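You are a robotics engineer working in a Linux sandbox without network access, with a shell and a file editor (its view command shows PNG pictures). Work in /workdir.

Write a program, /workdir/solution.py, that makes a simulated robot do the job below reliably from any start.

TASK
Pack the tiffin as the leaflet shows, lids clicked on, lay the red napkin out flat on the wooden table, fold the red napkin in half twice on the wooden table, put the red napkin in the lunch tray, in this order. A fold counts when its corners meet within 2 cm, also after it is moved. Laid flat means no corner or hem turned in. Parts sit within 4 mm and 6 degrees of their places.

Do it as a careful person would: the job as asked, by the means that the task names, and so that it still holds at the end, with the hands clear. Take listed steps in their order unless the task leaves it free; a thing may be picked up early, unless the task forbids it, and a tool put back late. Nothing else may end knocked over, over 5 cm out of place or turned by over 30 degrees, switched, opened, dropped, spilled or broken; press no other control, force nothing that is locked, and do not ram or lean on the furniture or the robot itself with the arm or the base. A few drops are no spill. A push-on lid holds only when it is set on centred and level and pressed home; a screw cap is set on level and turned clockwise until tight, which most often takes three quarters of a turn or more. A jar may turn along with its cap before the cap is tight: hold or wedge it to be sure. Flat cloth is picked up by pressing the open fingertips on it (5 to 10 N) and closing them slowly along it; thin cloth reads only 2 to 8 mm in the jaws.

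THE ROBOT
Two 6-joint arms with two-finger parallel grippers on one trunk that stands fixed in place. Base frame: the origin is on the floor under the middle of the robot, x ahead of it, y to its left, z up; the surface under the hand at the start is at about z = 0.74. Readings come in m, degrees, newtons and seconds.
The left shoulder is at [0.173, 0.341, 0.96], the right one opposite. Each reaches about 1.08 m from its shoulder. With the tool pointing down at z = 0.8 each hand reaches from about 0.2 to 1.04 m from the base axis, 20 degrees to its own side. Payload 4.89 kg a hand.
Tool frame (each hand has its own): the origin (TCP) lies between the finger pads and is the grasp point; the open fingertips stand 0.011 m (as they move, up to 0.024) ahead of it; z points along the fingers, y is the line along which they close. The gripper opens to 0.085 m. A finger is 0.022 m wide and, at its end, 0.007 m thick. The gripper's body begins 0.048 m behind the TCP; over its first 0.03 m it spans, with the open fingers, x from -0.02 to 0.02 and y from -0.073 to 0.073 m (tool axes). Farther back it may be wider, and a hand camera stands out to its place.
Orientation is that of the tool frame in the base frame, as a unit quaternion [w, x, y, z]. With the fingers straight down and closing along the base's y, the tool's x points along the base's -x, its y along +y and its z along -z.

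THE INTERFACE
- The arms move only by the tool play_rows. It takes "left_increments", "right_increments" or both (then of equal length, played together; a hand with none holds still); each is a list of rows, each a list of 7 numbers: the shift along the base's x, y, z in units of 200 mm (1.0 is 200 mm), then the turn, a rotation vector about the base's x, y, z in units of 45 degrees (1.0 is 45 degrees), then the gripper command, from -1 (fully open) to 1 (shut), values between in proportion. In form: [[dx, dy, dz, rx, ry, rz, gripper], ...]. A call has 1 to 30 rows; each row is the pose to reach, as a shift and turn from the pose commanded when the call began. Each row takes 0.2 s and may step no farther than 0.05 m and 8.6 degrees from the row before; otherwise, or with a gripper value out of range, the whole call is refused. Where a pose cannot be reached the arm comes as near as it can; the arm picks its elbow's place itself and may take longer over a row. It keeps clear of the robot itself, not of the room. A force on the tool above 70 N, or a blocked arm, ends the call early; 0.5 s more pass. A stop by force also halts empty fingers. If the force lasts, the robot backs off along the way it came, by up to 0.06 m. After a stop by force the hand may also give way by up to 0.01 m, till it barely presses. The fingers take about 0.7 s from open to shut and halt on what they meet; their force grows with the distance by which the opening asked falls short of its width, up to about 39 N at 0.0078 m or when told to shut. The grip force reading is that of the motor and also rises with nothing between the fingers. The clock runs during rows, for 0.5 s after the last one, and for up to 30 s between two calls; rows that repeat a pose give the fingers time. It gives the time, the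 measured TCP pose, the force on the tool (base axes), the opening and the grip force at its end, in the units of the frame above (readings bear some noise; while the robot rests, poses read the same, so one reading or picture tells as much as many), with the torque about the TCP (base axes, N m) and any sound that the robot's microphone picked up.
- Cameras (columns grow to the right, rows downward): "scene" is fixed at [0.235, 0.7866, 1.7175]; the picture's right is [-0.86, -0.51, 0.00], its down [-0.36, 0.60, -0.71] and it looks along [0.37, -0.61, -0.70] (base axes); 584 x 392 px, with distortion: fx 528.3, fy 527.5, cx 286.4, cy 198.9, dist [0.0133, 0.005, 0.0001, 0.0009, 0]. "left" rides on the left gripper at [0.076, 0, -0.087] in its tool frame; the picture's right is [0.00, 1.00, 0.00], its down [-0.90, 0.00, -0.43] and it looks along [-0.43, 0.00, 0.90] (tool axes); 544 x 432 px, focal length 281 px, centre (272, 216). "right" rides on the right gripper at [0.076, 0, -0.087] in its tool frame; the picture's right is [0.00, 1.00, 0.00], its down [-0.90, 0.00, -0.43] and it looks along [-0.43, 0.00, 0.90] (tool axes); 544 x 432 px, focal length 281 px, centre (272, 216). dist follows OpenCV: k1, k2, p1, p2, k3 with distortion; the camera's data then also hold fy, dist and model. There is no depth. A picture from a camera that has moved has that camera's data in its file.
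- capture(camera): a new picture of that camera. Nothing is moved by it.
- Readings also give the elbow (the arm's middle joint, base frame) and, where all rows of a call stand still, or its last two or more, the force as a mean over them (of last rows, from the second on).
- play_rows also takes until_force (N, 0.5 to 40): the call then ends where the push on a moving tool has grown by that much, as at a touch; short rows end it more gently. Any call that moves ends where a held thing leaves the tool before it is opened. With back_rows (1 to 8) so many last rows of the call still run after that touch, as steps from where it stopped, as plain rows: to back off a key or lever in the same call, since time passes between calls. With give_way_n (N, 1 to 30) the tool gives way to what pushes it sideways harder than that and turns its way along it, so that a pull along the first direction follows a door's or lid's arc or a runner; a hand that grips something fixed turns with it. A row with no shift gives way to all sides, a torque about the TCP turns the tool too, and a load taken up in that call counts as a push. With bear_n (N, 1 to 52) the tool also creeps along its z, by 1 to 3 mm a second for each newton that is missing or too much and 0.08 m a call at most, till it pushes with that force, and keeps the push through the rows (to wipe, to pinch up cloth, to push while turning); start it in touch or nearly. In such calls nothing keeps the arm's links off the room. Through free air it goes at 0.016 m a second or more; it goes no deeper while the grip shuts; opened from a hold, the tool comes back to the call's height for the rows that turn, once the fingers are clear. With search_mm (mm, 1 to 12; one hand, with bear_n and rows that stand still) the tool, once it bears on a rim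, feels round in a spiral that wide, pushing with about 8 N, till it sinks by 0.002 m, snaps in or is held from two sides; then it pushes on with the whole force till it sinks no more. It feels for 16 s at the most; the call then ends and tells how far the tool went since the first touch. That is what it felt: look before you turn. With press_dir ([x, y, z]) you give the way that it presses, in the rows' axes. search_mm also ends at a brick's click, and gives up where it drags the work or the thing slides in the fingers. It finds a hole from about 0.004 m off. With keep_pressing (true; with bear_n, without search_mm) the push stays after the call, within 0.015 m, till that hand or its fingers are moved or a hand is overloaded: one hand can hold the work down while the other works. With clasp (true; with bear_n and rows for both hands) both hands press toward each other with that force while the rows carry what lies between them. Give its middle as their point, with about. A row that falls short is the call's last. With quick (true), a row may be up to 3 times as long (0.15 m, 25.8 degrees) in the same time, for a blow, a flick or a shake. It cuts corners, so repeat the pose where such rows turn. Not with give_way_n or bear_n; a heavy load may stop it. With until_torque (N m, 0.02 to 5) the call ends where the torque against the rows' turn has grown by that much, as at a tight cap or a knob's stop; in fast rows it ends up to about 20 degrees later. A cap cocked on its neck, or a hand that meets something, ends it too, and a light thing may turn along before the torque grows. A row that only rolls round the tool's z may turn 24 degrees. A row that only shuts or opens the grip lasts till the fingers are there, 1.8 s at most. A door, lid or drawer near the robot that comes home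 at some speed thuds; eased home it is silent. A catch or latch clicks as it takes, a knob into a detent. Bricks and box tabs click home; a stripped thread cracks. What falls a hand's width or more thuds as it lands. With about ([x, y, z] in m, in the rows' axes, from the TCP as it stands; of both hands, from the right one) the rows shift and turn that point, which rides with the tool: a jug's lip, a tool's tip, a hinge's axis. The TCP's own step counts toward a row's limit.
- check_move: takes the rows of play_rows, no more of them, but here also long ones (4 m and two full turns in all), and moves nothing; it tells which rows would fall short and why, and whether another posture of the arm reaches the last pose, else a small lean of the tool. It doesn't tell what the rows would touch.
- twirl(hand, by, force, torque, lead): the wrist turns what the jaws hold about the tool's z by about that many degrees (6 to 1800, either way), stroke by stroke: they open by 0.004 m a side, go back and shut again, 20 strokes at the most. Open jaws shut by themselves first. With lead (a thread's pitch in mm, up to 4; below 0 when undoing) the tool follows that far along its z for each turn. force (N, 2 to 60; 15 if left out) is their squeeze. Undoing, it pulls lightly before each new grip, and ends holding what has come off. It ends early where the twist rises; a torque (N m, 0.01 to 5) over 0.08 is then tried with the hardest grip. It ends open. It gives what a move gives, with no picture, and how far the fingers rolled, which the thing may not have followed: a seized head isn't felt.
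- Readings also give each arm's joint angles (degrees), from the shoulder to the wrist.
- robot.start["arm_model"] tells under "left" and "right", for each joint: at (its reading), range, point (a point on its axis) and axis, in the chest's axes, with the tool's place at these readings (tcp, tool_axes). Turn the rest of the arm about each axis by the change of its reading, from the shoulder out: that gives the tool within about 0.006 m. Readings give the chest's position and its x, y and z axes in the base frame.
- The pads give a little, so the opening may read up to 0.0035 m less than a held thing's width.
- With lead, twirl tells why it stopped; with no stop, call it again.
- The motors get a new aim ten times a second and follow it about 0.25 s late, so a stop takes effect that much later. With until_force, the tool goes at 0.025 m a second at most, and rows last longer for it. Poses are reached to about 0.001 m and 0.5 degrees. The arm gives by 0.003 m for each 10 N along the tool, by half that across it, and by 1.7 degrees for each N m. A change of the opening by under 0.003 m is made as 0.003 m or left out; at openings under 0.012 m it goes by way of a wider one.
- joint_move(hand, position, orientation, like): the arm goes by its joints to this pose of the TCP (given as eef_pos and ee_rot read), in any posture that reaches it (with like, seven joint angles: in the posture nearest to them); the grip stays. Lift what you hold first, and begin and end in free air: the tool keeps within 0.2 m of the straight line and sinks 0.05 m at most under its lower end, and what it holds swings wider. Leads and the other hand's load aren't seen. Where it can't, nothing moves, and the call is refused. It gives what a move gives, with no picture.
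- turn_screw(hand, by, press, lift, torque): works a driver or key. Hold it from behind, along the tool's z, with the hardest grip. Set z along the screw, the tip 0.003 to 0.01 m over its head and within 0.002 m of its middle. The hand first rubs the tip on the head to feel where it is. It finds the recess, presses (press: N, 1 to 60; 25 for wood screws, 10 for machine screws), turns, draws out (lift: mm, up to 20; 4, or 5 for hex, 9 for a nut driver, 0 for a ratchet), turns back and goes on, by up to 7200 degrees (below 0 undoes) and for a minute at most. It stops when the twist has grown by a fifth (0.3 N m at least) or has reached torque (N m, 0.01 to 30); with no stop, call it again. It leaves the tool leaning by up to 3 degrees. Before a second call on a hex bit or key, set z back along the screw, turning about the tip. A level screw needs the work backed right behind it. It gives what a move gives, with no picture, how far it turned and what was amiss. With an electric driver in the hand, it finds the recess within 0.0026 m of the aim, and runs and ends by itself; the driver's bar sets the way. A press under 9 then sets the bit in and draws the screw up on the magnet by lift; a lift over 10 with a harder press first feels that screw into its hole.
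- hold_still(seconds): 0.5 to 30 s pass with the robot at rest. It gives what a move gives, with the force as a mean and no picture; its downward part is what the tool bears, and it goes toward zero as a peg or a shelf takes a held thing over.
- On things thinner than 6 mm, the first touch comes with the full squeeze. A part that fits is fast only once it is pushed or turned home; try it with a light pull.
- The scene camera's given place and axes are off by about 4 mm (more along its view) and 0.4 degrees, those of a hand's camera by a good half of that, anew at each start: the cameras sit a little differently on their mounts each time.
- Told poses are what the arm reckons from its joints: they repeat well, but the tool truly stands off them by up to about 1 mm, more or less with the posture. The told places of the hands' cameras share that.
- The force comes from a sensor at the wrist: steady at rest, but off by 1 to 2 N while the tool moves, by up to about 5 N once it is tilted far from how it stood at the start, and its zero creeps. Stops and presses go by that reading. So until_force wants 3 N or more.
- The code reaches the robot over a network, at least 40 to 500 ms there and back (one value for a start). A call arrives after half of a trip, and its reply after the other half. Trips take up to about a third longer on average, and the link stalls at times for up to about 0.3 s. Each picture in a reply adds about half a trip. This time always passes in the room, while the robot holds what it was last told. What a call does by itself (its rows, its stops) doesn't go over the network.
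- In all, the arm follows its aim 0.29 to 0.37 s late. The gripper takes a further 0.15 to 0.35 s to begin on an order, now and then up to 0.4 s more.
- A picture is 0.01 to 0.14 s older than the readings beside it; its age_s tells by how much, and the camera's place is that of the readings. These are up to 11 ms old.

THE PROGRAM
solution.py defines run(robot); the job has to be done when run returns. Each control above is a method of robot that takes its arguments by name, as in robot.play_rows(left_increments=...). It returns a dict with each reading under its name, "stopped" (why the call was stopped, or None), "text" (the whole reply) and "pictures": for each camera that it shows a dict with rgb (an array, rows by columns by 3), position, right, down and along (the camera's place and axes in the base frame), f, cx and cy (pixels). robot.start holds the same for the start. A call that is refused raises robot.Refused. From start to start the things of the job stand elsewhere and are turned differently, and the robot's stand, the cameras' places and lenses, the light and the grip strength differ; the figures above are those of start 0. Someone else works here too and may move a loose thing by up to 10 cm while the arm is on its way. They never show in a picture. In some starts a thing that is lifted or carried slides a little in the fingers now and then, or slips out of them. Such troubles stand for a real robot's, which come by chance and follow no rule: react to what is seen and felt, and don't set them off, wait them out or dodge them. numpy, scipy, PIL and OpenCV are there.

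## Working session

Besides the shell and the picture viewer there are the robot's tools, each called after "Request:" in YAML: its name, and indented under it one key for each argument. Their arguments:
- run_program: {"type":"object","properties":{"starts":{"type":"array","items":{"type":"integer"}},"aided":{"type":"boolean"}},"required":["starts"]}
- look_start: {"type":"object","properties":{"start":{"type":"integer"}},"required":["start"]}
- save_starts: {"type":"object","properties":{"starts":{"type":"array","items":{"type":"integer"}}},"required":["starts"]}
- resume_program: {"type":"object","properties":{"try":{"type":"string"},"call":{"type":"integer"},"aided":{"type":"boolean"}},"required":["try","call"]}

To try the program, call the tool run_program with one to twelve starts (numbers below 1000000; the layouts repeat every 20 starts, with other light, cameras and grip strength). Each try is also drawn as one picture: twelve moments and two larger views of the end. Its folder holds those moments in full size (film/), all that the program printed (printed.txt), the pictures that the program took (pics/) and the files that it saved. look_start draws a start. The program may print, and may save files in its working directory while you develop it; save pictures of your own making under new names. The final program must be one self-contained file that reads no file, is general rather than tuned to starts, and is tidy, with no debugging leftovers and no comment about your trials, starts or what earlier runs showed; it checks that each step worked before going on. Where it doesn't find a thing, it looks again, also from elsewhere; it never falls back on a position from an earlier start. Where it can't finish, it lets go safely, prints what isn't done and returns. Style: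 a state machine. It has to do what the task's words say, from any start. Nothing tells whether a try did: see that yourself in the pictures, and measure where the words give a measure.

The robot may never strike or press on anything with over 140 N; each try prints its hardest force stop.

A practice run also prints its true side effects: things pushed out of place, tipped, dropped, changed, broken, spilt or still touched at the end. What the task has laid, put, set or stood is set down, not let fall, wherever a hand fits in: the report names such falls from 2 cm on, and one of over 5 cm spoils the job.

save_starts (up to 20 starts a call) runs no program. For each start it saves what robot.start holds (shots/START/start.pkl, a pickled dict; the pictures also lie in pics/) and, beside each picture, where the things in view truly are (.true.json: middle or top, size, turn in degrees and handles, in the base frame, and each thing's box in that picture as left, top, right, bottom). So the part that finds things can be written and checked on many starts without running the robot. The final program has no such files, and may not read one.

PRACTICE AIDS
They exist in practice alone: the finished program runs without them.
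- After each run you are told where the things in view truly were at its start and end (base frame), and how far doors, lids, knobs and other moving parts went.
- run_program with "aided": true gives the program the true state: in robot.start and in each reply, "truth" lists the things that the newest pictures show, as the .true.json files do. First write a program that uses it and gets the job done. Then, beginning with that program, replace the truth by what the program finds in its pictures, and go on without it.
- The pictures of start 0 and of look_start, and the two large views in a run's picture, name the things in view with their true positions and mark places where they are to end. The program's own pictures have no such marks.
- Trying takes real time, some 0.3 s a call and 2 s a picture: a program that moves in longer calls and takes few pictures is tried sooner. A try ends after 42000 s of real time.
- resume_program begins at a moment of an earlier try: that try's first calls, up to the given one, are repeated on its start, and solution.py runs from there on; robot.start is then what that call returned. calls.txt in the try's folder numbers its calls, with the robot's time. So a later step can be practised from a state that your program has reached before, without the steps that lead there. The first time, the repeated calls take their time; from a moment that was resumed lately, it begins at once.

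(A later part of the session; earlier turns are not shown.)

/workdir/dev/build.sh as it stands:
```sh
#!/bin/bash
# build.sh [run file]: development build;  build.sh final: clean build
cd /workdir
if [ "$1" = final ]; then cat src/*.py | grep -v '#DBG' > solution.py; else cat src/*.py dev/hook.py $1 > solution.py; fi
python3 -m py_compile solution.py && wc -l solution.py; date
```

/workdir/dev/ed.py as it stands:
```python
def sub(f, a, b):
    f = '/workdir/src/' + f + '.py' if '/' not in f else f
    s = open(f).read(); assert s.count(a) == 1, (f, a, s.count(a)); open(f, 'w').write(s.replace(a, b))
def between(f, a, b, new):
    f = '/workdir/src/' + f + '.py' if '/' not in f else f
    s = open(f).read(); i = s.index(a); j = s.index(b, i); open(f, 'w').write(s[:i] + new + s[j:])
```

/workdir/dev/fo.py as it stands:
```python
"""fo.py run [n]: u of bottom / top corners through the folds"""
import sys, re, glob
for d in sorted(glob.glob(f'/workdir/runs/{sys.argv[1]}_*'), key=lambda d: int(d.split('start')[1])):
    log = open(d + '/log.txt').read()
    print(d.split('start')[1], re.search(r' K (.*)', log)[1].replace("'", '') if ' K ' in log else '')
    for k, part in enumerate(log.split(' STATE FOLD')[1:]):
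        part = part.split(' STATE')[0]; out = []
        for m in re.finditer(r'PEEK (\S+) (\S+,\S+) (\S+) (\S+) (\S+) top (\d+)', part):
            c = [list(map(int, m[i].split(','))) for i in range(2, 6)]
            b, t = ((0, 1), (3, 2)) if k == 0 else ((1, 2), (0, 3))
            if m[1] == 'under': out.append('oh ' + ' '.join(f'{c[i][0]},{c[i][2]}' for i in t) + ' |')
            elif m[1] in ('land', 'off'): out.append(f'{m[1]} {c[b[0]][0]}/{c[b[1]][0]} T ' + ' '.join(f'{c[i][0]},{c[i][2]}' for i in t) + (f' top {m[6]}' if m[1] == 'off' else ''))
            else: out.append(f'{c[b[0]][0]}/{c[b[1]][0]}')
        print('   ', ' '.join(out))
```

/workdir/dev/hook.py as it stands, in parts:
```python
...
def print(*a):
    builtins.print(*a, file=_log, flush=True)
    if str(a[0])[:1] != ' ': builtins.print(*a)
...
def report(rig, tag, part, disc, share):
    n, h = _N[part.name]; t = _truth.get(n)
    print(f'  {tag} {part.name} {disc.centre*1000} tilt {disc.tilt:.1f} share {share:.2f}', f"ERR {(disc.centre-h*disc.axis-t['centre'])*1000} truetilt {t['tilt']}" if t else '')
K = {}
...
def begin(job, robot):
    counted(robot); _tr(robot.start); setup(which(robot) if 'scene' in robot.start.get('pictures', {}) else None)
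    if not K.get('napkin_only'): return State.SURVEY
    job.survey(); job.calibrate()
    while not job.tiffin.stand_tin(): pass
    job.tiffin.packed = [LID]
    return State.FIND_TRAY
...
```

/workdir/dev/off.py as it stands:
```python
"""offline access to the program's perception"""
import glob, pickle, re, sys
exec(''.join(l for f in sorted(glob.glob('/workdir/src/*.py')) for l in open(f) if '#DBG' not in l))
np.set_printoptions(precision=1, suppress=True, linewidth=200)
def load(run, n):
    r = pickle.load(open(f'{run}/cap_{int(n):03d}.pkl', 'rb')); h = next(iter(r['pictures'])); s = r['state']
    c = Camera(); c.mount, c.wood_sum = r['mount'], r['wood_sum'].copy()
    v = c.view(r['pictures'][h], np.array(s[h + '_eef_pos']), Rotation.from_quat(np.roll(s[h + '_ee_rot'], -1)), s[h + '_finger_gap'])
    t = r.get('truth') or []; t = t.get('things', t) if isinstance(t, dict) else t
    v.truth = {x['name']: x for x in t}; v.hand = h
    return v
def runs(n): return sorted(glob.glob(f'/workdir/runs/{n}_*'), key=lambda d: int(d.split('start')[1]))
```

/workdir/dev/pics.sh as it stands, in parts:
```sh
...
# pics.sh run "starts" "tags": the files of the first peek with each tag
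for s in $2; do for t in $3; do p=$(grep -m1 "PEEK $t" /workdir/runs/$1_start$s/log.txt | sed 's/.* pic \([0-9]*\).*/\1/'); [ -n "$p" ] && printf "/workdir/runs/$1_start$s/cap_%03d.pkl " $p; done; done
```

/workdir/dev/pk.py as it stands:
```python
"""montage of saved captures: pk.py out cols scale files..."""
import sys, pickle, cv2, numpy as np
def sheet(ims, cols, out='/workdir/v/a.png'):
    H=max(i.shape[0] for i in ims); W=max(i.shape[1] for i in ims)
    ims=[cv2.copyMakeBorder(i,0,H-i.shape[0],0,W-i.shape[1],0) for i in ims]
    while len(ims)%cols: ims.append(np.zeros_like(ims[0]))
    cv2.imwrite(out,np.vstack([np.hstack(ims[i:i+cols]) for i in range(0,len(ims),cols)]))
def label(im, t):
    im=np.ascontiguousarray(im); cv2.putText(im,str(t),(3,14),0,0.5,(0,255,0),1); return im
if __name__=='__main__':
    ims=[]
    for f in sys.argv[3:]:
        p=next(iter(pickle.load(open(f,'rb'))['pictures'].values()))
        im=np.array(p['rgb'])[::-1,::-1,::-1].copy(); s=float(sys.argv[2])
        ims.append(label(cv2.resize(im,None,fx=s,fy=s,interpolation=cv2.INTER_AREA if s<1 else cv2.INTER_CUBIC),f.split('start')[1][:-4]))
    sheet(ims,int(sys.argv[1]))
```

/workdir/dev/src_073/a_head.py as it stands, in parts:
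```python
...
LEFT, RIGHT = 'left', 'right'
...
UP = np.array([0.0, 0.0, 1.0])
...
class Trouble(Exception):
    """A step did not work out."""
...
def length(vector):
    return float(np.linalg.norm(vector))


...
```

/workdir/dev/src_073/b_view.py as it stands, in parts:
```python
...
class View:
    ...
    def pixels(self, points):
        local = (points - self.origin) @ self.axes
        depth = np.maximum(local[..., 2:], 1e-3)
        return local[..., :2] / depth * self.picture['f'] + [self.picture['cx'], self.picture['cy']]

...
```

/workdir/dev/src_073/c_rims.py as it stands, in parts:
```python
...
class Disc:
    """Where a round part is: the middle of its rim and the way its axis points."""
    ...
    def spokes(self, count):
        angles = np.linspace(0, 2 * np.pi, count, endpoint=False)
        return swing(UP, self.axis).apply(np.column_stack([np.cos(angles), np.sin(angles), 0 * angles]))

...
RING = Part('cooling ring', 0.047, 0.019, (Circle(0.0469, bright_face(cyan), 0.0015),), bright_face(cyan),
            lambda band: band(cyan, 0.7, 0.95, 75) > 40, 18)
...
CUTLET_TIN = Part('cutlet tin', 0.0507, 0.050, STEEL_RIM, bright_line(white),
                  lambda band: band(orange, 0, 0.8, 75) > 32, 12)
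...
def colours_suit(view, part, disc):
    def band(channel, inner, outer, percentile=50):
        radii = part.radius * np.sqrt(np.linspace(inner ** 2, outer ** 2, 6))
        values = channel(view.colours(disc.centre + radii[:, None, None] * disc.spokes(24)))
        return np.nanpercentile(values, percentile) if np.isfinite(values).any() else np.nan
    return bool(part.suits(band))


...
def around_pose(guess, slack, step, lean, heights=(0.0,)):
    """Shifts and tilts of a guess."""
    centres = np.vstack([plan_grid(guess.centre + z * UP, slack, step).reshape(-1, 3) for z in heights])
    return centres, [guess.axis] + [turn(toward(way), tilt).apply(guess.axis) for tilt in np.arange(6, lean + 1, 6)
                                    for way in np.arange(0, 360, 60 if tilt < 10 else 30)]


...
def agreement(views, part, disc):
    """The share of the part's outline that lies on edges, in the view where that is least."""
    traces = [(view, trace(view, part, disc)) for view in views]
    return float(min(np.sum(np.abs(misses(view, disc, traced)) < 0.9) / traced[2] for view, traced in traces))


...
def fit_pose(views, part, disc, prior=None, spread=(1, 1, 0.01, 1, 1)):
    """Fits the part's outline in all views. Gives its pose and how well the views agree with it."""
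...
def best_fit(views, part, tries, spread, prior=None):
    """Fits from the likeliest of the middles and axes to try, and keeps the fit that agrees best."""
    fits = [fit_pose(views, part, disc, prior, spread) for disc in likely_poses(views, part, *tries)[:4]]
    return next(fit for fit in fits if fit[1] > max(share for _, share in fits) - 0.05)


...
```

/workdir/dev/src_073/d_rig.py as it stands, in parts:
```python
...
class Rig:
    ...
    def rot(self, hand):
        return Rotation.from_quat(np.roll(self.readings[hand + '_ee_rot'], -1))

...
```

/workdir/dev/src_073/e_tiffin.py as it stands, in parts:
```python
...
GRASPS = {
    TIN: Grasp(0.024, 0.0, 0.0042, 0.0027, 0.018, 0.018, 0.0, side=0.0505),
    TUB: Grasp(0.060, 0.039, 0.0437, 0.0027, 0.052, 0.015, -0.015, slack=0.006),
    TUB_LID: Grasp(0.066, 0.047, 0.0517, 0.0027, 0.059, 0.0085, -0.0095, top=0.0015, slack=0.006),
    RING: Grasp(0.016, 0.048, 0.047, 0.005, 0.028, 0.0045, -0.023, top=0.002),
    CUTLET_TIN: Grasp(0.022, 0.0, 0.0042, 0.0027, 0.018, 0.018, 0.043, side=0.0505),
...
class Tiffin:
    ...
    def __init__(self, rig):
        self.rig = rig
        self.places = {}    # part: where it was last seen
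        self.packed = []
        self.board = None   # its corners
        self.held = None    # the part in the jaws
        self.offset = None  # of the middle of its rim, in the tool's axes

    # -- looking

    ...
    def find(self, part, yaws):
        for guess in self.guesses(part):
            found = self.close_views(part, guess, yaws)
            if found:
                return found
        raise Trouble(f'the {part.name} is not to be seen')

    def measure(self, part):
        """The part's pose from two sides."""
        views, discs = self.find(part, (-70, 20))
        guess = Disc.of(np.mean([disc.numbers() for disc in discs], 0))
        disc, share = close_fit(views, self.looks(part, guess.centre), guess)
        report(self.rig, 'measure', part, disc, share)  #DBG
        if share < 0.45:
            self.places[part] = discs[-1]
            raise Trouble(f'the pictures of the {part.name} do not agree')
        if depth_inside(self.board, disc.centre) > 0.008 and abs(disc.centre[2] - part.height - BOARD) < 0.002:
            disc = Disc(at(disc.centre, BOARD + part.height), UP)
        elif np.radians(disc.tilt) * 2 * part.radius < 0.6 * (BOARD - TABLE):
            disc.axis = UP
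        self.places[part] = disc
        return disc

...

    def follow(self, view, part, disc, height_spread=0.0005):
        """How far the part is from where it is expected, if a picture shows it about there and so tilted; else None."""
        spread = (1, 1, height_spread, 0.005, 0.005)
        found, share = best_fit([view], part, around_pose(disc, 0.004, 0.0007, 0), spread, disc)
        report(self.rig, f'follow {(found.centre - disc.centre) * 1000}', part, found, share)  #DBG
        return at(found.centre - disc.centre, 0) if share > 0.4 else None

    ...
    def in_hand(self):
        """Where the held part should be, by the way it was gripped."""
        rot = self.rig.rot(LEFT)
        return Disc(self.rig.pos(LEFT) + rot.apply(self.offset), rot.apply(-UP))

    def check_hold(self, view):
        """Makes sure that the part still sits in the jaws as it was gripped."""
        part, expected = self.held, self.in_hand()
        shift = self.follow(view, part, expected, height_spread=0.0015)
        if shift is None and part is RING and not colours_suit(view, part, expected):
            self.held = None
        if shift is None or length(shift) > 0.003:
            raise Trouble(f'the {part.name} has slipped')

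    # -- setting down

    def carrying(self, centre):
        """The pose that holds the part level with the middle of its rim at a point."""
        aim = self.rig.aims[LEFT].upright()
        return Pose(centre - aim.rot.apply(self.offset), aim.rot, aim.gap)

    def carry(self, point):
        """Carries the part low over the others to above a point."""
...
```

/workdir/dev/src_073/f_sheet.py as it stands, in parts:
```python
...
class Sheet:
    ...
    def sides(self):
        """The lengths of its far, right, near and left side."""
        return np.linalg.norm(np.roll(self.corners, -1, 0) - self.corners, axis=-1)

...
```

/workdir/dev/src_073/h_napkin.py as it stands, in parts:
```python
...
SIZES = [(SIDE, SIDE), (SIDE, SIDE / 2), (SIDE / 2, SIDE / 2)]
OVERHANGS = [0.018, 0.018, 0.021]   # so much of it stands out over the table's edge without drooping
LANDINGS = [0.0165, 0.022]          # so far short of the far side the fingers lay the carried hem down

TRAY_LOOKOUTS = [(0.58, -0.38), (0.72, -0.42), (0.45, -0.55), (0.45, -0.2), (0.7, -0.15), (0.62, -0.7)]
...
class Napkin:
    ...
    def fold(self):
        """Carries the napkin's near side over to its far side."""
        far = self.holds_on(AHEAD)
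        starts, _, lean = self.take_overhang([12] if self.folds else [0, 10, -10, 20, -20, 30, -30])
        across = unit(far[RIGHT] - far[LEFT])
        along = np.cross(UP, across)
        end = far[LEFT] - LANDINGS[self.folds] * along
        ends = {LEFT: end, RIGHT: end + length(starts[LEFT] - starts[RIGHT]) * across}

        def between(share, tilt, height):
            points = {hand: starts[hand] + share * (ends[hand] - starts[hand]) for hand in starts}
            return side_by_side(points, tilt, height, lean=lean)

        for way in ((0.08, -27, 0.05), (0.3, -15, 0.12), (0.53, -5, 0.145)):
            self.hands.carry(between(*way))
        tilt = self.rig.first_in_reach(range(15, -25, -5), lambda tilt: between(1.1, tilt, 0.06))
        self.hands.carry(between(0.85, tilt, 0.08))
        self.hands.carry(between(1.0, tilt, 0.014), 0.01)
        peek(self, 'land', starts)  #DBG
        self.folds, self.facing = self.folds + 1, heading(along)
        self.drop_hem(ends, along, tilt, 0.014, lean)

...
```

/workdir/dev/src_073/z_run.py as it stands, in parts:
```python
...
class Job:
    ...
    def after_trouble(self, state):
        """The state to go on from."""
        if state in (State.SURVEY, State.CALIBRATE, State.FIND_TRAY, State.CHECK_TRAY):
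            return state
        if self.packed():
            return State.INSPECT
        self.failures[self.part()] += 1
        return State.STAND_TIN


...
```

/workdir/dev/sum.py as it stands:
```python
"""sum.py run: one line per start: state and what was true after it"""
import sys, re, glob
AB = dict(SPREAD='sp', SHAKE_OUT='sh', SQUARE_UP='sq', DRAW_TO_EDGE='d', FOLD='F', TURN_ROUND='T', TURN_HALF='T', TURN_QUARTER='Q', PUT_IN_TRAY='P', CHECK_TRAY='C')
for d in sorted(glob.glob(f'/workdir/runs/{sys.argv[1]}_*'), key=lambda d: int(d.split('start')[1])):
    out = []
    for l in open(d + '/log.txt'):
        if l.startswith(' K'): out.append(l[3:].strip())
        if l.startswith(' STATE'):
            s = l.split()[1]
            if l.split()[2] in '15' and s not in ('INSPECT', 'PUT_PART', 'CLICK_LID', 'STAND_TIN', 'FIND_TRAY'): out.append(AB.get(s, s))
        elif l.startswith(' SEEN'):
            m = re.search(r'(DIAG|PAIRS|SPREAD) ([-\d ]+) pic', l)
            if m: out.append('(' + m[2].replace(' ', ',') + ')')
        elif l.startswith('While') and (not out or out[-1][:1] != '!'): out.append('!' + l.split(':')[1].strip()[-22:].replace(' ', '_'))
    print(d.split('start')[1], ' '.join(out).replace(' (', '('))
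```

```bash
cd /workdir && for s in 203 211; do grep -E "mount" runs/074_start$s/log.txt; grep -B9 -m1 "While" runs/074_start$s/log.txt | cut -c1-200; grep "mayo tub" runs/074_start$s/log.txt | sed -n 4,12p;  done; grep -B7 While runs/074_start210/log.txt | cut -c1-220; python3 dev/sum.py 074
```

```text
  mount [ 1.2 -1.  -0.5 -0.5  0.5  0.1] cutlet tin [714.2 169.  798. ] tilt 0.1 share 0.65 ERR [ 0.1 -0.   0. ] truetilt 0
  pic 11 left
      t=48.0 l p=[0.4609, 0.0994, 0.855] e=[ 0.3 -0.1 -0. ] F=[0.2, 0.0, 0.3] g=0.0852/0.1    
  pic 12 left
  measure mayo tub [460.3  99.6 769.8] tilt 24.7 share 0.65 ERR [ 0.2  2.5 -2.9] truetilt 21
      t=51.8 l p=[0.4608, 0.0759, 0.8381] e=[0.1 0.2 0.1] F=[-0.5, -0.3, 1.5] g=0.0592/0.0    
      t=52.8 l p=[0.461, 0.0755, 0.8219] e=[ 0.3 -0.2  0.2] F=[-0.7, -0.5, 1.2] g=0.0592/0.0    
      t=55.5 l p=[0.4609, 0.0964, 0.7763] e=[ 0.6 -0.2  0. ] F=[-0.1, -0.6, 0.7] g=0.0592/0.1 {'until_force': 4.0}   
  pic 13 left
  follow [ 0.2  0.9 -1.1] mayo tub [460.4 100.5 768.7] tilt 25.2 share 0.37 ERR [ 0.3  3.5 -3.9] truetilt 21
While putting a part in the tiffin: the mayo tub is not between the fingers
  measure mayo tub [460.2  99.5 769.7] tilt 25.6 share 0.62 ERR [ 0.1  2.5 -2.9] truetilt 21
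  follow [ 0.4  0.8 -0.8] mayo tub [460.6 100.3 768.9] tilt 26.0 share 0.50 ERR [ 0.5  3.5 -3.7] truetilt 21
  measure mayo tub [490.1 278.6 773.7] tilt 0.7 share 1.00 ERR [ 0.3 -0.5 -2.3] truetilt 0
  follow [-0.7  0.1  1. ] mayo tub [489.4 278.7 774.6] tilt 0.5 share 0.95 ERR [-0.5 -0.3 -1.4] truetilt 0
  follow [-1.3  0.3  1.9] mayo tub [575.2 169.4 838.1] tilt 0.3 share 0.94 ERR [-0.9  0.4 -0.9] truetilt 0
  measure mayo tub [576.  169.2 777.5] tilt 0.3 share 0.93 ERR [ 0.1  0.1 -2.5] truetilt 0
  mount [-1.  -1.   4.2 -1.3 -0.   0. ] cutlet tin [714.6 223.7 798.1] tilt 0.2 share 0.72 ERR [-0.3 -0.3  0.1] truetilt 0
      t=30.2 l p=[0.4702, 0.373, 0.8568] e=[-0.1 -0.5  0.4] F=[1.0, -0.6, 0.1] g=0.0851/0.0    
  pic 8 left
      t=33.3 l p=[0.4706, 0.373, 0.8571] e=[ 0.3 -0.5  0.7] F=[0.3, 0.0, 0.0] g=0.0851/0.1    
  pic 9 left
  measure mayo tub [471.3 372.5 774.8] tilt 0.5 share 1.00 ERR [-0.6  0.4 -1.2] truetilt 0
      t=35.7 l p=[0.4718, 0.372, 0.8336] e=[ 0.5 -0.5  0.4] F=[-0.3, 0.3, 0.7] g=0.0605/0.0    
      t=38.5 l p=[0.4712, 0.3721, 0.7942] e=[-0.1 -0.4 11. ] F=[0.5, 0.7, 0.8] g=0.0605/0.0 {'until_force': 4.0}   row 11 (left hand): the force on the tool changed by as much as was asked; 
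  pic 10 left
  follow [1.9 0.7 0. ] mayo tub [473.2 373.2 776. ] tilt 0.0 share 0.10 ERR [-3.8 55.2  0. ] truetilt 0
While putting a part in the tiffin: the mayo tub is not between the fingers
  measure mayo tub [475.8 318.2 774.6] tilt 0.5 share 1.00 ERR [-1.1  0.1 -1.3] truetilt 0
  follow [-0.6 -0.7 -0.2] mayo tub [475.2 317.5 775.8] tilt 0.3 share 0.95 ERR [-1.8 -0.5 -0.2] truetilt 0
  follow [-0.7 -0.   0. ] mayo tub [576.  216.4 836.1] tilt 0.3 share 1.00 ERR [-1.  -0.5  0.1] truetilt 0
  measure mayo tub [577.1 217.2 778.2] tilt 0.2 share 0.97 ERR [-0.8  0.2 -1.8] truetilt 0
  pic 44 left
  follow [ 0.1 -0.  -0.6] cutlet tin [813.6 274.1 797.4] tilt 0.2 share 0.79 ERR [ 0.5  0.1 -0.6] truetilt 0
      t=247.6 l p=[0.8139, 0.2237, 0.8039] e=[ 0.4  0.  -0.1] F=[-0.4, 0.4, -0.5] g=0.0041/30.0    
      t=249.1 l p=[0.8138, 0.2236, 0.8639] e=[ 0.3 -0.1 -0. ] F=[-0.1, 0.4, -2.9] g=0.0041/29.3    
      t=251.8 l p=[0.6739, 0.3233, 0.8643] e=[ 0.5 -0.3  0.4] F=[0.8, 0.8, -2.1] g=0.0041/29.3    
  pic 45 left
  follow [ 0.3 -3.9 -0.3] cutlet tin [673.9 369.9 857.9] tilt 0.4 share 0.38 ERR [ 1.  -3.3  0.9] truetilt 1
While putting a part in the tiffin: the cutlet tin has slipped
--
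      t=325.3 l p=[0.8116, 0.4048, 0.7909] e=[-0.6  0.7 -0.2] F=[0.5, 0.2, 0.2] g=0.0503/0.1 {'until_force': 4.0}   
  pic 56 left
  follow [ 0.3  0.1 -0.6] tiffin lid [812.5 404.2 755.9] tilt 0.3 share 0.93 ERR [ 0.5  0.2 -0.1] truetilt 0
      t=328.0 l p=[0.8115, 0.4047, 0.791] e=[-0.7  0.6 -0.1] F=[0.6, 0.4, 0.0] g=0.026/31.9    
      t=329.8 l p=[0.8112, 0.4048, 0.8903] e=[-1.   0.7  0.2] F=[-0.2, 0.7, -0.2] g=0.0148/0.1    row 5 (left hand): the held thing left the tool; the commanded pose is now 
      t=330.9 l p=[0.8125, 0.4042, 0.8901] e=[ 0.3  0.1 -0. ] F=[0.1, 1.0, -1.1] g=0.0/26.9    
      t=333.3 l p=[0.6731, 0.3744, 0.8899] e=[ 0.3  0.  -0.2] F=[0.7, 1.4, 0.4] g=0.0/26.9    
While putting a part in the tiffin: the tiffin lid slipped out of the fingers
203 !ot_between_the_fingers
206 
207 (7) sp(12) sh(12) sq(2) d(3) F(4,5) T(5,5) d(5,5) F(6) Q(6) d(9) P C(8)
210 !cutlet_tin_has_slipped(6) sp(8) sh(16) sq(2) d(1) F(6,6) T(5,6) d(6,5) F(8) Q(8) d(10) P C(9)
211 !ot_between_the_fingers
```

```bash
cd /workdir && python3 - <<'EOF'
import glob,re,collections
n=0; C=collections.Counter()
for f in sorted(glob.glob('runs/*/log.txt')):
    log=open(f).read()
    if 'STATE PUT_PART' not in log: continue
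    n+=1
    w=re.findall(r'While (?:putting a part|standing|click).*?: (.*)',log)
    done='STATE FIND_TRAY' in log
    s=[x for x in w if 'slipped' in x]
    if s or not done: print(f.split('/')[1], 'ok' if done else 'FAIL', dict(collections.Counter(x.replace('the ','').replace(' of fingers','') for x in w)))
print(n)
EOF
```

```text
022_start0 FAIL {}
022_start24 FAIL {}
022_start28 FAIL {}
022_start30 FAIL {}
022_start31 FAIL {}
022_start36 FAIL {}
023_start0 FAIL {}
023_start24 FAIL {}
023_start25 FAIL {}
023_start29 FAIL {}
023_start30 FAIL {}
023_start35 FAIL {}
024_start0 FAIL {}
024_start23 FAIL {}
024_start24 FAIL {}
024_start25 FAIL {}
024_start26 FAIL {}
024_start28 FAIL {}
024_start29 FAIL {}
024_start30 FAIL {}
024_start31 FAIL {}
024_start32 FAIL {}
024_start36 FAIL {}
024_start39 FAIL {}
063_start32 ok {'tiffin lid slipped out': 1}
069_start10 FAIL {'mayo tub slipped out': 2, 'mayo tub is not between fingers': 9}
069_start13 ok {'cutlet tin has slipped': 1}
069_start19 ok {'mayo tub does not go into its place': 1, 'cutlet tin has slipped': 3}
074_start210 ok {'cutlet tin has slipped': 1, 'tiffin lid slipped out': 1}
66
```

```bash
cd /workdir && for d in 069_start13 069_start19 074_start210; do grep -B2 "cutlet tin has slipped" runs/$d/log.txt | grep -v While | cut -c1-200; done; cd dev; cat > t4.py <<'EOF'
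from off import *
from pk import sheet
ims=[]
for d in ('069_start13','069_start19','074_start210'):
    log=open(f'/workdir/runs/{d}/log.txt').read()
    m=re.search(r'pic (\d+) left\n  follow \[(.*?)\] cutlet tin \[(.*?)\].*\nWhile.*has slipped',log)
    v=load(f'/workdir/runs/{d}',m[1]); c=(np.array(m[3].split(),float)-np.array(m[2].split(),float))/1000
    p=v.pixels(c).astype(int)
    im=cv2.resize(np.array(v.picture['rgb'])[:,:,::-1],None,fx=1.5,fy=1.5,interpolation=cv2.INTER_CUBIC)
    for r in (.0518,.0494):
        for q in (v.pixels(c+r*Disc(c,UP).spokes(36))+.5)*1.5: cv2.circle(im,tuple(map(int,q)),1,(0,0,255),-1)
    x=int(np.clip(p[0]*1.5,250,816-250)); ims.append(im[200:648,x-250:x+250])
    print(agreement([v],CUTLET_TIN,Disc(c,UP)), fit_pose([v],CUTLET_TIN,Disc(c,UP),spread=(1,1,.0015,.03,.03)), v.truth['cutlet tin'])
sheet(ims,3)
EOF
python3 t4.py
```

```text
  pic 38 left
  follow [-0.6 -4.2 -0. ] cutlet tin [574.1 320.3 857.6] tilt 0.6 share 0.33 ERR [-1.  -3.   3.6] truetilt 1
  pic 41 left
  follow [ 1.1 -4.  -0. ] cutlet tin [576.8 270.6 858.1] tilt 0.5 share 0.36 ERR [ 0.8 -3.2  0.1] truetilt 0
--
  pic 47 left
  follow [ 0.6 -4.  -0.1] cutlet tin [577.  271.  857.2] tilt 0.5 share 0.33 ERR [ 0.8 -3.1  0.2] truetilt 1
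--
  pic 53 left
  follow [ 2.3 -4.2 -0.1] cutlet tin [578.2 270.9 857.4] tilt 0.1 share 0.30 ERR [ 1.2 -3.   0.4] truetilt 1
  pic 45 left
  follow [ 0.3 -3.9 -0.3] cutlet tin [673.9 369.9 857.9] tilt 0.4 share 0.38 ERR [ 1.  -3.3  0.9] truetilt 1
0.13636363636363635 (Disc(centre=array([0.6, 0.3, 0.9]), axis=array([-0.1, -0. ,  1. ])), 0.24242424242424243) {'name': 'cutlet tin', 'centre': [0.575, 0.323, 0.829], 'size': [0.104, 0.104, 0.05], 'yaw': -91.0, 'tilt': 1, 'foot_top_z': [0.803, 0.855]}
0.25757575757575757 (Disc(centre=array([0.6, 0.3, 0.9]), axis=array([-0., -0.,  1.])), 0.6666666666666666) {'name': 'cutlet tin', 'centre': [0.576, 0.274, 0.833], 'size': [0.104, 0.104, 0.05], 'yaw': -90.0, 'tilt': 0, 'foot_top_z': [0.808, 0.858]}
0.21212121212121213 (Disc(centre=array([0.7, 0.4, 0.9]), axis=array([-0., -0.,  1.])), 0.6363636363636364) {'name': 'cutlet tin', 'centre': [0.673, 0.373, 0.832], 'size': [0.104, 0.104, 0.05], 'yaw': -90.0, 'tilt': 1, 'foot_top_z': [0.806, 0.857]}
```

View /workdir/v/a.png

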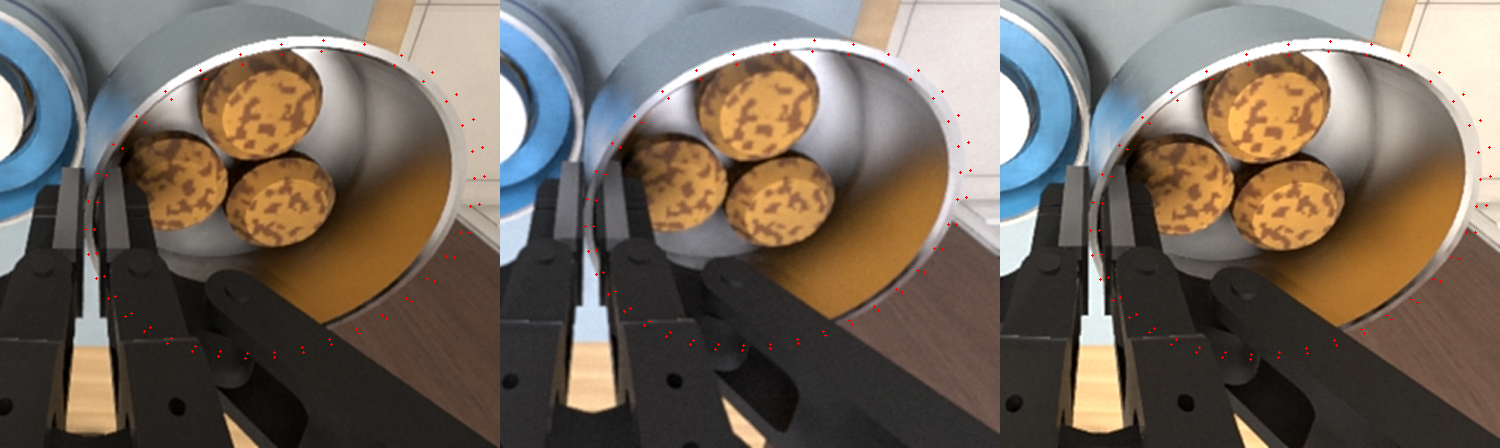

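```bash
cd /workdir/dev; cat > t5.py <<'EOF'
from off import *
from multiprocessing import Pool
PARTS={p.name:p for p in GRASPS}
def job(a):
    d,n,name,c=a; v=load(d,n); part=PARTS[name]; e=Disc(c,v.rot.apply(-UP)); out=[d.split('/')[-1],name]
    f0,s0=best_fit([v],part,around_pose(e,.004,.0007,0),(1,1,.0015,.005,.005),e)
    f1,s1=best_fit([v],part,around_pose(e,.004,.0007,0),(1,1,.0015,.02,.02),e)
    f2,s2=best_fit([v],part,around_pose(e,.002,.0007,0,(0,-.001,-.002)),(1,1,.0015,.02,.02),e)
    for f,s in ((f0,s0),(f1,s1),(f2,s2)): out+=['|',((f.centre-c)*1000).round(1),round(f.tilt,1),round(s,2)]
    return out if min(s0,s1,s2)<.62 or max(length(f.centre-c) for f in (f0,f1,f2))>.0025 else None
A=[]
for d in runs('069')+runs('072')+runs('063')+runs('074'):
    log=open(d+'/log.txt').read()
    for m in re.finditer(r'pic (\d+) left\n  follow \[(.*?)\] (.*?) \[(.*?)\]',log):
        c=(np.array(m[4].split(),float)-np.array(m[2].split(),float))/1000
        if c[2]>.81 and abs(c[2]-.837)>.002*(m[3]=='cutlet tin'): A.append((d,m[1],m[3],c))
print(len(A))
with Pool(4) as p:
    for r in p.map(job,A):
        if r: print(*r)
EOF
OMP_NUM_THREADS=1 python3 t5.py
```

```text
205
069_start13 cutlet tin | [ 1.4 -2.9 -1.2] 0.5 0.32 | [ 1.  -3.8 -0.6] 0.7 0.3 | [-0.3 -0.9 -1.9] 2.6 0.67
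069_start15 mayo tub | [-1.1 -0.6  2.2] 0.3 0.97 | [-0.8 -0.6  1.8] 0.7 0.97 | [-0.7 -0.6  1.7] 0.6 1.0
069_start19 cutlet tin | [ 1.1 -4.1  0.1] 0.5 0.35 | [ 1.  -4.3  0.5] 0.5 0.38 | [-0.2  0.1 -1.7] 0.2 0.86
069_start19 cutlet tin | [ 0.5 -3.9 -0.4] 0.3 0.32 | [ 0.8 -4.3  0. ] 2.2 0.48 | [-0.1  0.1 -2.4] 0.7 0.74
069_start19 cutlet tin | [ 2.3 -4.2 -0. ] 0.1 0.33 | [ 2.3 -4.  -0.4] 0.5 0.33 | [ 0.8 -0.  -1.4] 0.8 0.88
069_start19 cutlet tin | [-0.6 -2.9 -0.4] 0.7 0.58 | [-0.7 -3.3  0.2] 1.1 0.56 | [ 0.5 -0.1 -2.4] 1.0 0.88
069_start21 cutlet tin | [ 1.6 -2.1 -0.8] 0.2 0.44 | [ 1.7 -1.8 -1.3] 1.0 0.48 | [-0.4 -0.4 -1.1] 0.5 0.77
063_start24 mayo tub | [-1.5  0.3  2.4] 0.2 0.94 | [-1.4  0.3  2.2] 0.5 0.94 | [-1.4  0.3  2.2] 0.5 0.94
063_start39 cutlet tin | [ 1.6 -1.8 -0.8] 0.4 0.44 | [ 1.7 -1.4 -1.7] 1.1 0.47 | [-0.4 -0.4 -0.9] 0.6 0.89
074_start210 cutlet tin | [ 1.  -3.1 -0.9] 0.3 0.33 | [ 0.9 -3.  -0.8] 1.0 0.38 | [-0.1 -0.3 -1.9] 0.6 0.89
```

```bash
cd /workdir/dev; python3 - <<'EOF'
from ed import *
between('e_tiffin', "    def check_hold(", "    # -- setting down", '''    def check_hold(self, view):
        """Makes sure that the part still sits in the jaws as it was gripped, and notes how far it has sagged."""
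        part, expected = self.held, self.in_hand()
        tries = around_pose(expected, 0.0028, 0.0007, 0, (0.0, -0.001, -0.002))
        found, share = best_fit([view], part, tries, (1, 1, 0.0015, 0.02, 0.02), expected)
        slip = found.centre - expected.centre
        report(self.rig, f'hold {slip * 1000}', part, found, share)  #DBG
        if share < 0.4 and part is RING and not colours_suit(view, part, expected):
            self.held = None
        if share < 0.4 or length(slip[:2]) > 0.003 or found.tilt > 2.5:
            raise Trouble(f'the {part.name} has slipped')
        self.offset[2] += max(0.0, -slip[2])

''')
sub('e_tiffin', "def follow(self, view, part, disc, height_spread=0.0005):", "def follow(self, view, part, disc):")
sub('e_tiffin', """        spread = (1, 1, height_spread, 0.005, 0.005)
        found, share = best_fit([view], part, around_pose(disc, 0.004, 0.0007, 0), spread, disc)
""", """        found, share = best_fit([view], part, around_pose(disc, 0.004, 0.0007, 0), (1, 1, 0.0005, 0.005, 0.005), disc)
""")
s=open('t5.py').read()
i=s.index("    f0,s0"); j=s.index("A=[]")
s=s[:i]+"""    f,s=best_fit([v],part,around_pose(e,.0028,.0007,0,(0,-.001,-.002)),(1,1,.0015,.02,.02),e)
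    out+=[((f.centre-c)*1000).round(1),round(f.tilt,1),round(s,2)]
    return out if s<.62 or f.tilt>1.2 or length((f.centre-c)[:2])>.0017 or (f.centre-c)[2]<-.0013 else None
"""+s[j:]
open('t5.py','w').write(s)
EOF
OMP_NUM_THREADS=1 python3 t5.py
```

```text
205
069_start13 cutlet tin [-0.2 -1.2 -3.1] 1.1 0.73
069_start15 cutlet tin [-0.5 -1.5 -1. ] 1.3 0.73
069_start18 cutlet tin [ 0.6 -0.8 -1.4] 0.7 0.76
069_start19 cooling ring [-1.1  0.2 -1.3] 1.2 0.95
069_start19 cutlet tin [-0.2  0.1 -1.7] 0.3 0.86
069_start19 cutlet tin [-0.1  0.1 -2.4] 0.7 0.76
069_start19 cutlet tin [ 0.8  0.  -1.5] 0.8 0.88
069_start19 cutlet tin [ 0.5 -0.1 -2.4] 1.0 0.85
069_start21 tub lid [-0.2  0.1 -0.2] 1.6 0.89
069_start27 cutlet tin [-0.3 -1.1 -1.2] 1.9 0.74
069_start44 cutlet tin [ 0.2  0.1 -1.4] 0.3 0.71
069_start49 tub lid [-0.3 -0.1  0.4] 1.4 0.89
069_start49 cutlet tin [-0.9 -1.  -0.9] 1.7 0.77
069_start50 cutlet tin [ 0.1 -1.1  0.1] 1.4 0.71
072_start1 cutlet tin [-0.6 -0.5 -1.6] 1.2 0.76
072_start4 cutlet tin [ 0.3  0.1 -1.5] 0.4 0.67
072_start5 cutlet tin [ 0.7 -1.1 -1.3] 2.0 0.76
072_start9 cutlet tin [ 0.2  0.1 -1.4] 0.4 0.89
072_start17 cutlet tin [-0.2 -1.  -0.8] 1.7 0.73
072_start18 cutlet tin [ 0.1 -1.5 -1. ] 1.6 0.73
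072_start46 cutlet tin [-0.3 -1.1 -0.4] 2.2 0.74
072_start47 cutlet tin [-0.2 -0.8 -0.6] 1.6 0.76
072_start51 cutlet tin [-0.2 -0.9 -0.6] 1.8 0.73
063_start1 mayo tub [-1.7 -0.   0.5] 0.4 0.94
063_start1 cutlet tin [ 0.7  0.4 -2.2] 0.9 0.76
063_start9 mayo tub [-1.7  0.1  0.9] 0.1 1.0
063_start24 tub lid [-0.8  0.5  0.6] 1.7 0.74
063_start24 cooling ring [-0.6  0.8 -0.7] 2.0 0.95
063_start24 cutlet tin [-0.1  0.2 -1.3] 1.3 0.76
063_start25 mayo tub [-1.7  0.1 -0.1] 0.4 1.0
063_start25 tub lid [-0.5  0.   0.1] 1.4 0.86
063_start25 cutlet tin [-0.  -0.8 -1.3] 1.5 0.7
063_start28 cutlet tin [ 0.1 -0.5 -1.1] 1.8 0.74
063_start32 cutlet tin [ 0.2 -0.6 -1.5] 1.3 0.74
063_start37 tub lid [0.1 0.4 0.5] 1.3 0.78
074_start206 cutlet tin [ 0.5 -0.5 -1.3] 0.4 0.85
074_start210 cutlet tin [-0.1 -0.2 -2. ] 0.5 0.89
074_start211 cutlet tin [ 0.2 -0.6 -1.2] 1.2 0.74
```

```bash
cd /workdir/dev; python3 - <<'EOF'
from ed import *
sub('e_tiffin', "(1, 1, 0.0015, 0.02, 0.02), expected)", "(1, 1, 0.0015, 0.012, 0.012), expected)")
sub('e_tiffin', "found.tilt > 2.5:", "found.tilt > 3:")
sub('e_tiffin', "self.find(part, (-70, 20))", "self.find(part, self.sides[0])")
sub('e_tiffin', """        self.offset = None  # of the middle of its rim, in the tool's axes
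""", """        self.offset = None  # of the middle of its rim, in the tool's axes
        self.sides = collections.deque([(-70, 20), (-20, 70), (-45, 45)])   # yaws to look from; trouble brings on the next pair
""")
sub('z_run', """        self.failures[self.part()] += 1
""", """        self.failures[self.part()] += 1
        self.tiffin.sides.rotate(-1)
""")
EOF
cd ..; python3 dev/fo.py 072 | cut -c1-200; for s in 17 18 1 4 5 9 42 43 46 47 48 51; do awk '/STATE FOLD/{n++} /SEEN/&&n==2&&!d{print; d=1}' runs/072_start$s/log.txt | sed 's/.*TRUE//' ; done
```

```text
1 
    oh -17,8 -18,-4 | 336/337 land 342/342 T 324,33 322,39 off 344/343 T 346,1 342,1 top 6
    oh -16,-8 -15,-6 | 335/337 land 335/337 T 318,33 319,33 off 335/337 T 338,4 340,4 top 14
4 
    oh -16,9 -15,-3 | 341/342 land 341/342 T 319,31 316,29 off 341/342 T 340,2 333,1 top 14
    oh -15,-7 -13,-5 | 336/337 land 337/337 T 312,34 313,34 off 337/337 T 344,4 345,3 top 16
5 
    oh -16,9 -16,-4 | 340/340 land 345/340 T 321,34 319,32 off 346/340 T 347,2 335,1 top 12
    oh -13,-6 -14,-6 | 338/338 land 343/342 T 316,32 317,33 off 346/346 T 344,4 348,4 top 14
9 
    oh -18,6 -15,-3 | 339/343 land 340/343 T 325,35 324,28 off 340/342 T 340,1 335,1 top 13
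    oh -15,-6 -12,-4 | 337/338 land 343/343 T 322,34 322,34 off 344/345 T 344,4 345,4 top 14
17 
    oh -15,9 -17,-4 | 341/339 land 341/340 T 323,31 321,29 off 341/340 T 336,2 332,1 top 13
    oh -13,-8 -13,-6 | 337/337 land 341/341 T 317,32 318,34 off 341/341 T 336,4 341,4 top 26
18 
    oh -10,7 -15,-3 | 345/340 land 345/340 T 322,22 322,31 off 345/340 T 334,2 335,1 top 15
    oh -13,-6 -12,-6 | 335/337 land 337/339 T 316,33 317,34 off 337/339 T 337,2 341,2 top 25
42 
    oh -16,5 -14,-3 | 338/343 land 343/343 T 324,33 322,28 off 343/343 T 344,1 333,1 top 14
    oh -14,-8 -11,-5 | 338/338 land 343/343 T 318,32 318,31 off 344/344 T 338,4 339,4 top 18
43 
    oh -15,8 -14,-3 | 342/343 land 343/344 T 324,29 324,33 off 342/344 T 336,2 338,2 top 11
    oh -12,-7 -13,-6 | 340/338 land 340/339 T 320,31 320,32 off 340/338 T 340,3 343,4 top 24
46 
    oh -17,-4 -16,-3 | 337/340 land 343/340 T 325,33 325,32 off 345/340 T 347,1 337,2 top 11
    oh -15,-9 -14,-7 | 336/335 land 343/342 T 320,33 321,36 off 345/343 T 343,5 346,4 top 14
47 
    oh -16,7 -12,-3 | 341/343 land 342/343 T 324,30 323,26 off 344/343 T 338,2 334,1 top 14
    oh -15,-9 -13,-7 | 334/337 land 334/337 T 318,34 318,32 off 334/337 T 339,4 340,4 top 26
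48 
    oh -18,8 -17,-4 | 337/339 land 338/343 T 324,32 324,34 off 338/343 T 347,1 341,1 top 15
    oh -16,-8 -14,-6 | 335/336 land 336/337 T 319,31 320,32 off 335/336 T 341,5 343,4 top 18
51 
    oh -17,-6 -19,-6 | 336/338 land 345/338 T 325,34 321,34 off 346/338 T 346,2 333,1 top 11
    oh -12,-10 -12,-8 | 336/336 land 338/337 T 320,33 321,35 off 337/337 T 338,5 342,5 top 14
 336,93,4 341,96,1 341,90,1 341,86,4 top 26 open 0.26 SPREAD 10 pic 96 call 308
 337,98,2 337,96,1 339,93,1 341,87,2 top 25 open 0.25 SPREAD 12 pic 102 call 325
 338,91,4 335,92,1 337,92,1 340,89,4 top 14 open 0.26 SPREAD 7 pic 96 call 314
 344,90,4 337,96,1 337,90,2 345,89,3 top 16 open 0.26 SPREAD 11 pic 99 call 330
 344,111,4 346,112,1 346,110,2 348,109,4 top 14 open 0.26 SPREAD 5 pic 102 call 340
 344,90,4 344,92,1 345,86,1 345,88,4 top 14 open 0.25 SPREAD 6 pic 102 call 334
 338,95,4 344,96,1 344,89,2 339,94,4 top 18 open 0.26 SPREAD 9 pic 96 call 308
 340,84,3 340,89,1 338,85,2 343,76,4 top 24 open 0.26 SPREAD 14 pic 99 call 326
 343,89,5 345,93,1 343,91,2 346,89,4 top 14 open 0.26 SPREAD 6 pic 121 call 386
 339,94,4 334,97,1 337,90,2 340,87,3 top 27 open 0.25 SPREAD 12 pic 103 call 327
 341,81,5 335,89,1 336,88,1 343,87,4 top 18 open 0.26 SPREAD 11 pic 102 call 343
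 338,87,5 337,91,1 337,88,2 342,85,5 top 14 open 0.25 SPREAD 9 pic 102 call 332
```

```bash
cd /workdir/dev; python3 - <<'EOF'
from ed import *
sub('h_napkin', """OVERHANGS = [0.018, 0.018, 0.021]   # so much of it stands out over the table's edge without drooping
LANDINGS = [0.0165, 0.022]          # so far short of the far side the fingers lay the carried hem down
""", """OVERHANGS = [0.018, 0.018, 0.021]           # so much of it stands out over the table's edge without drooping
LANDINGS = [(0.0145, 0.0), (0.022, 0.0025)]  # the fingers lay a hem down so far short of the far side, and to the left
""")
sub('h_napkin', "        end = far[LEFT] - LANDINGS[self.folds] * along\n", "        short, left = LANDINGS[self.folds]\n        end = far[LEFT] - short * along - left * across\n")
sub('/workdir/dev/hook.py', "    if not K.get('napkin_only')", "    job.tiffin.sides.rotate(-K.get('sides', 0)); print(' K', K.get('note', ''))\n    if not K.get('napkin_only')")
EOF
cd ..; cat > dev/y.py <<'EOF'

def setup(i):
    import random
    s = random.SystemRandom().choice([1, 2])
    K.update(peek=0, sides=s, note=f's{s}')
EOF
dev/build.sh dev/y.py
```

```text
1788 solution.py
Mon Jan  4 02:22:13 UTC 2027
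```

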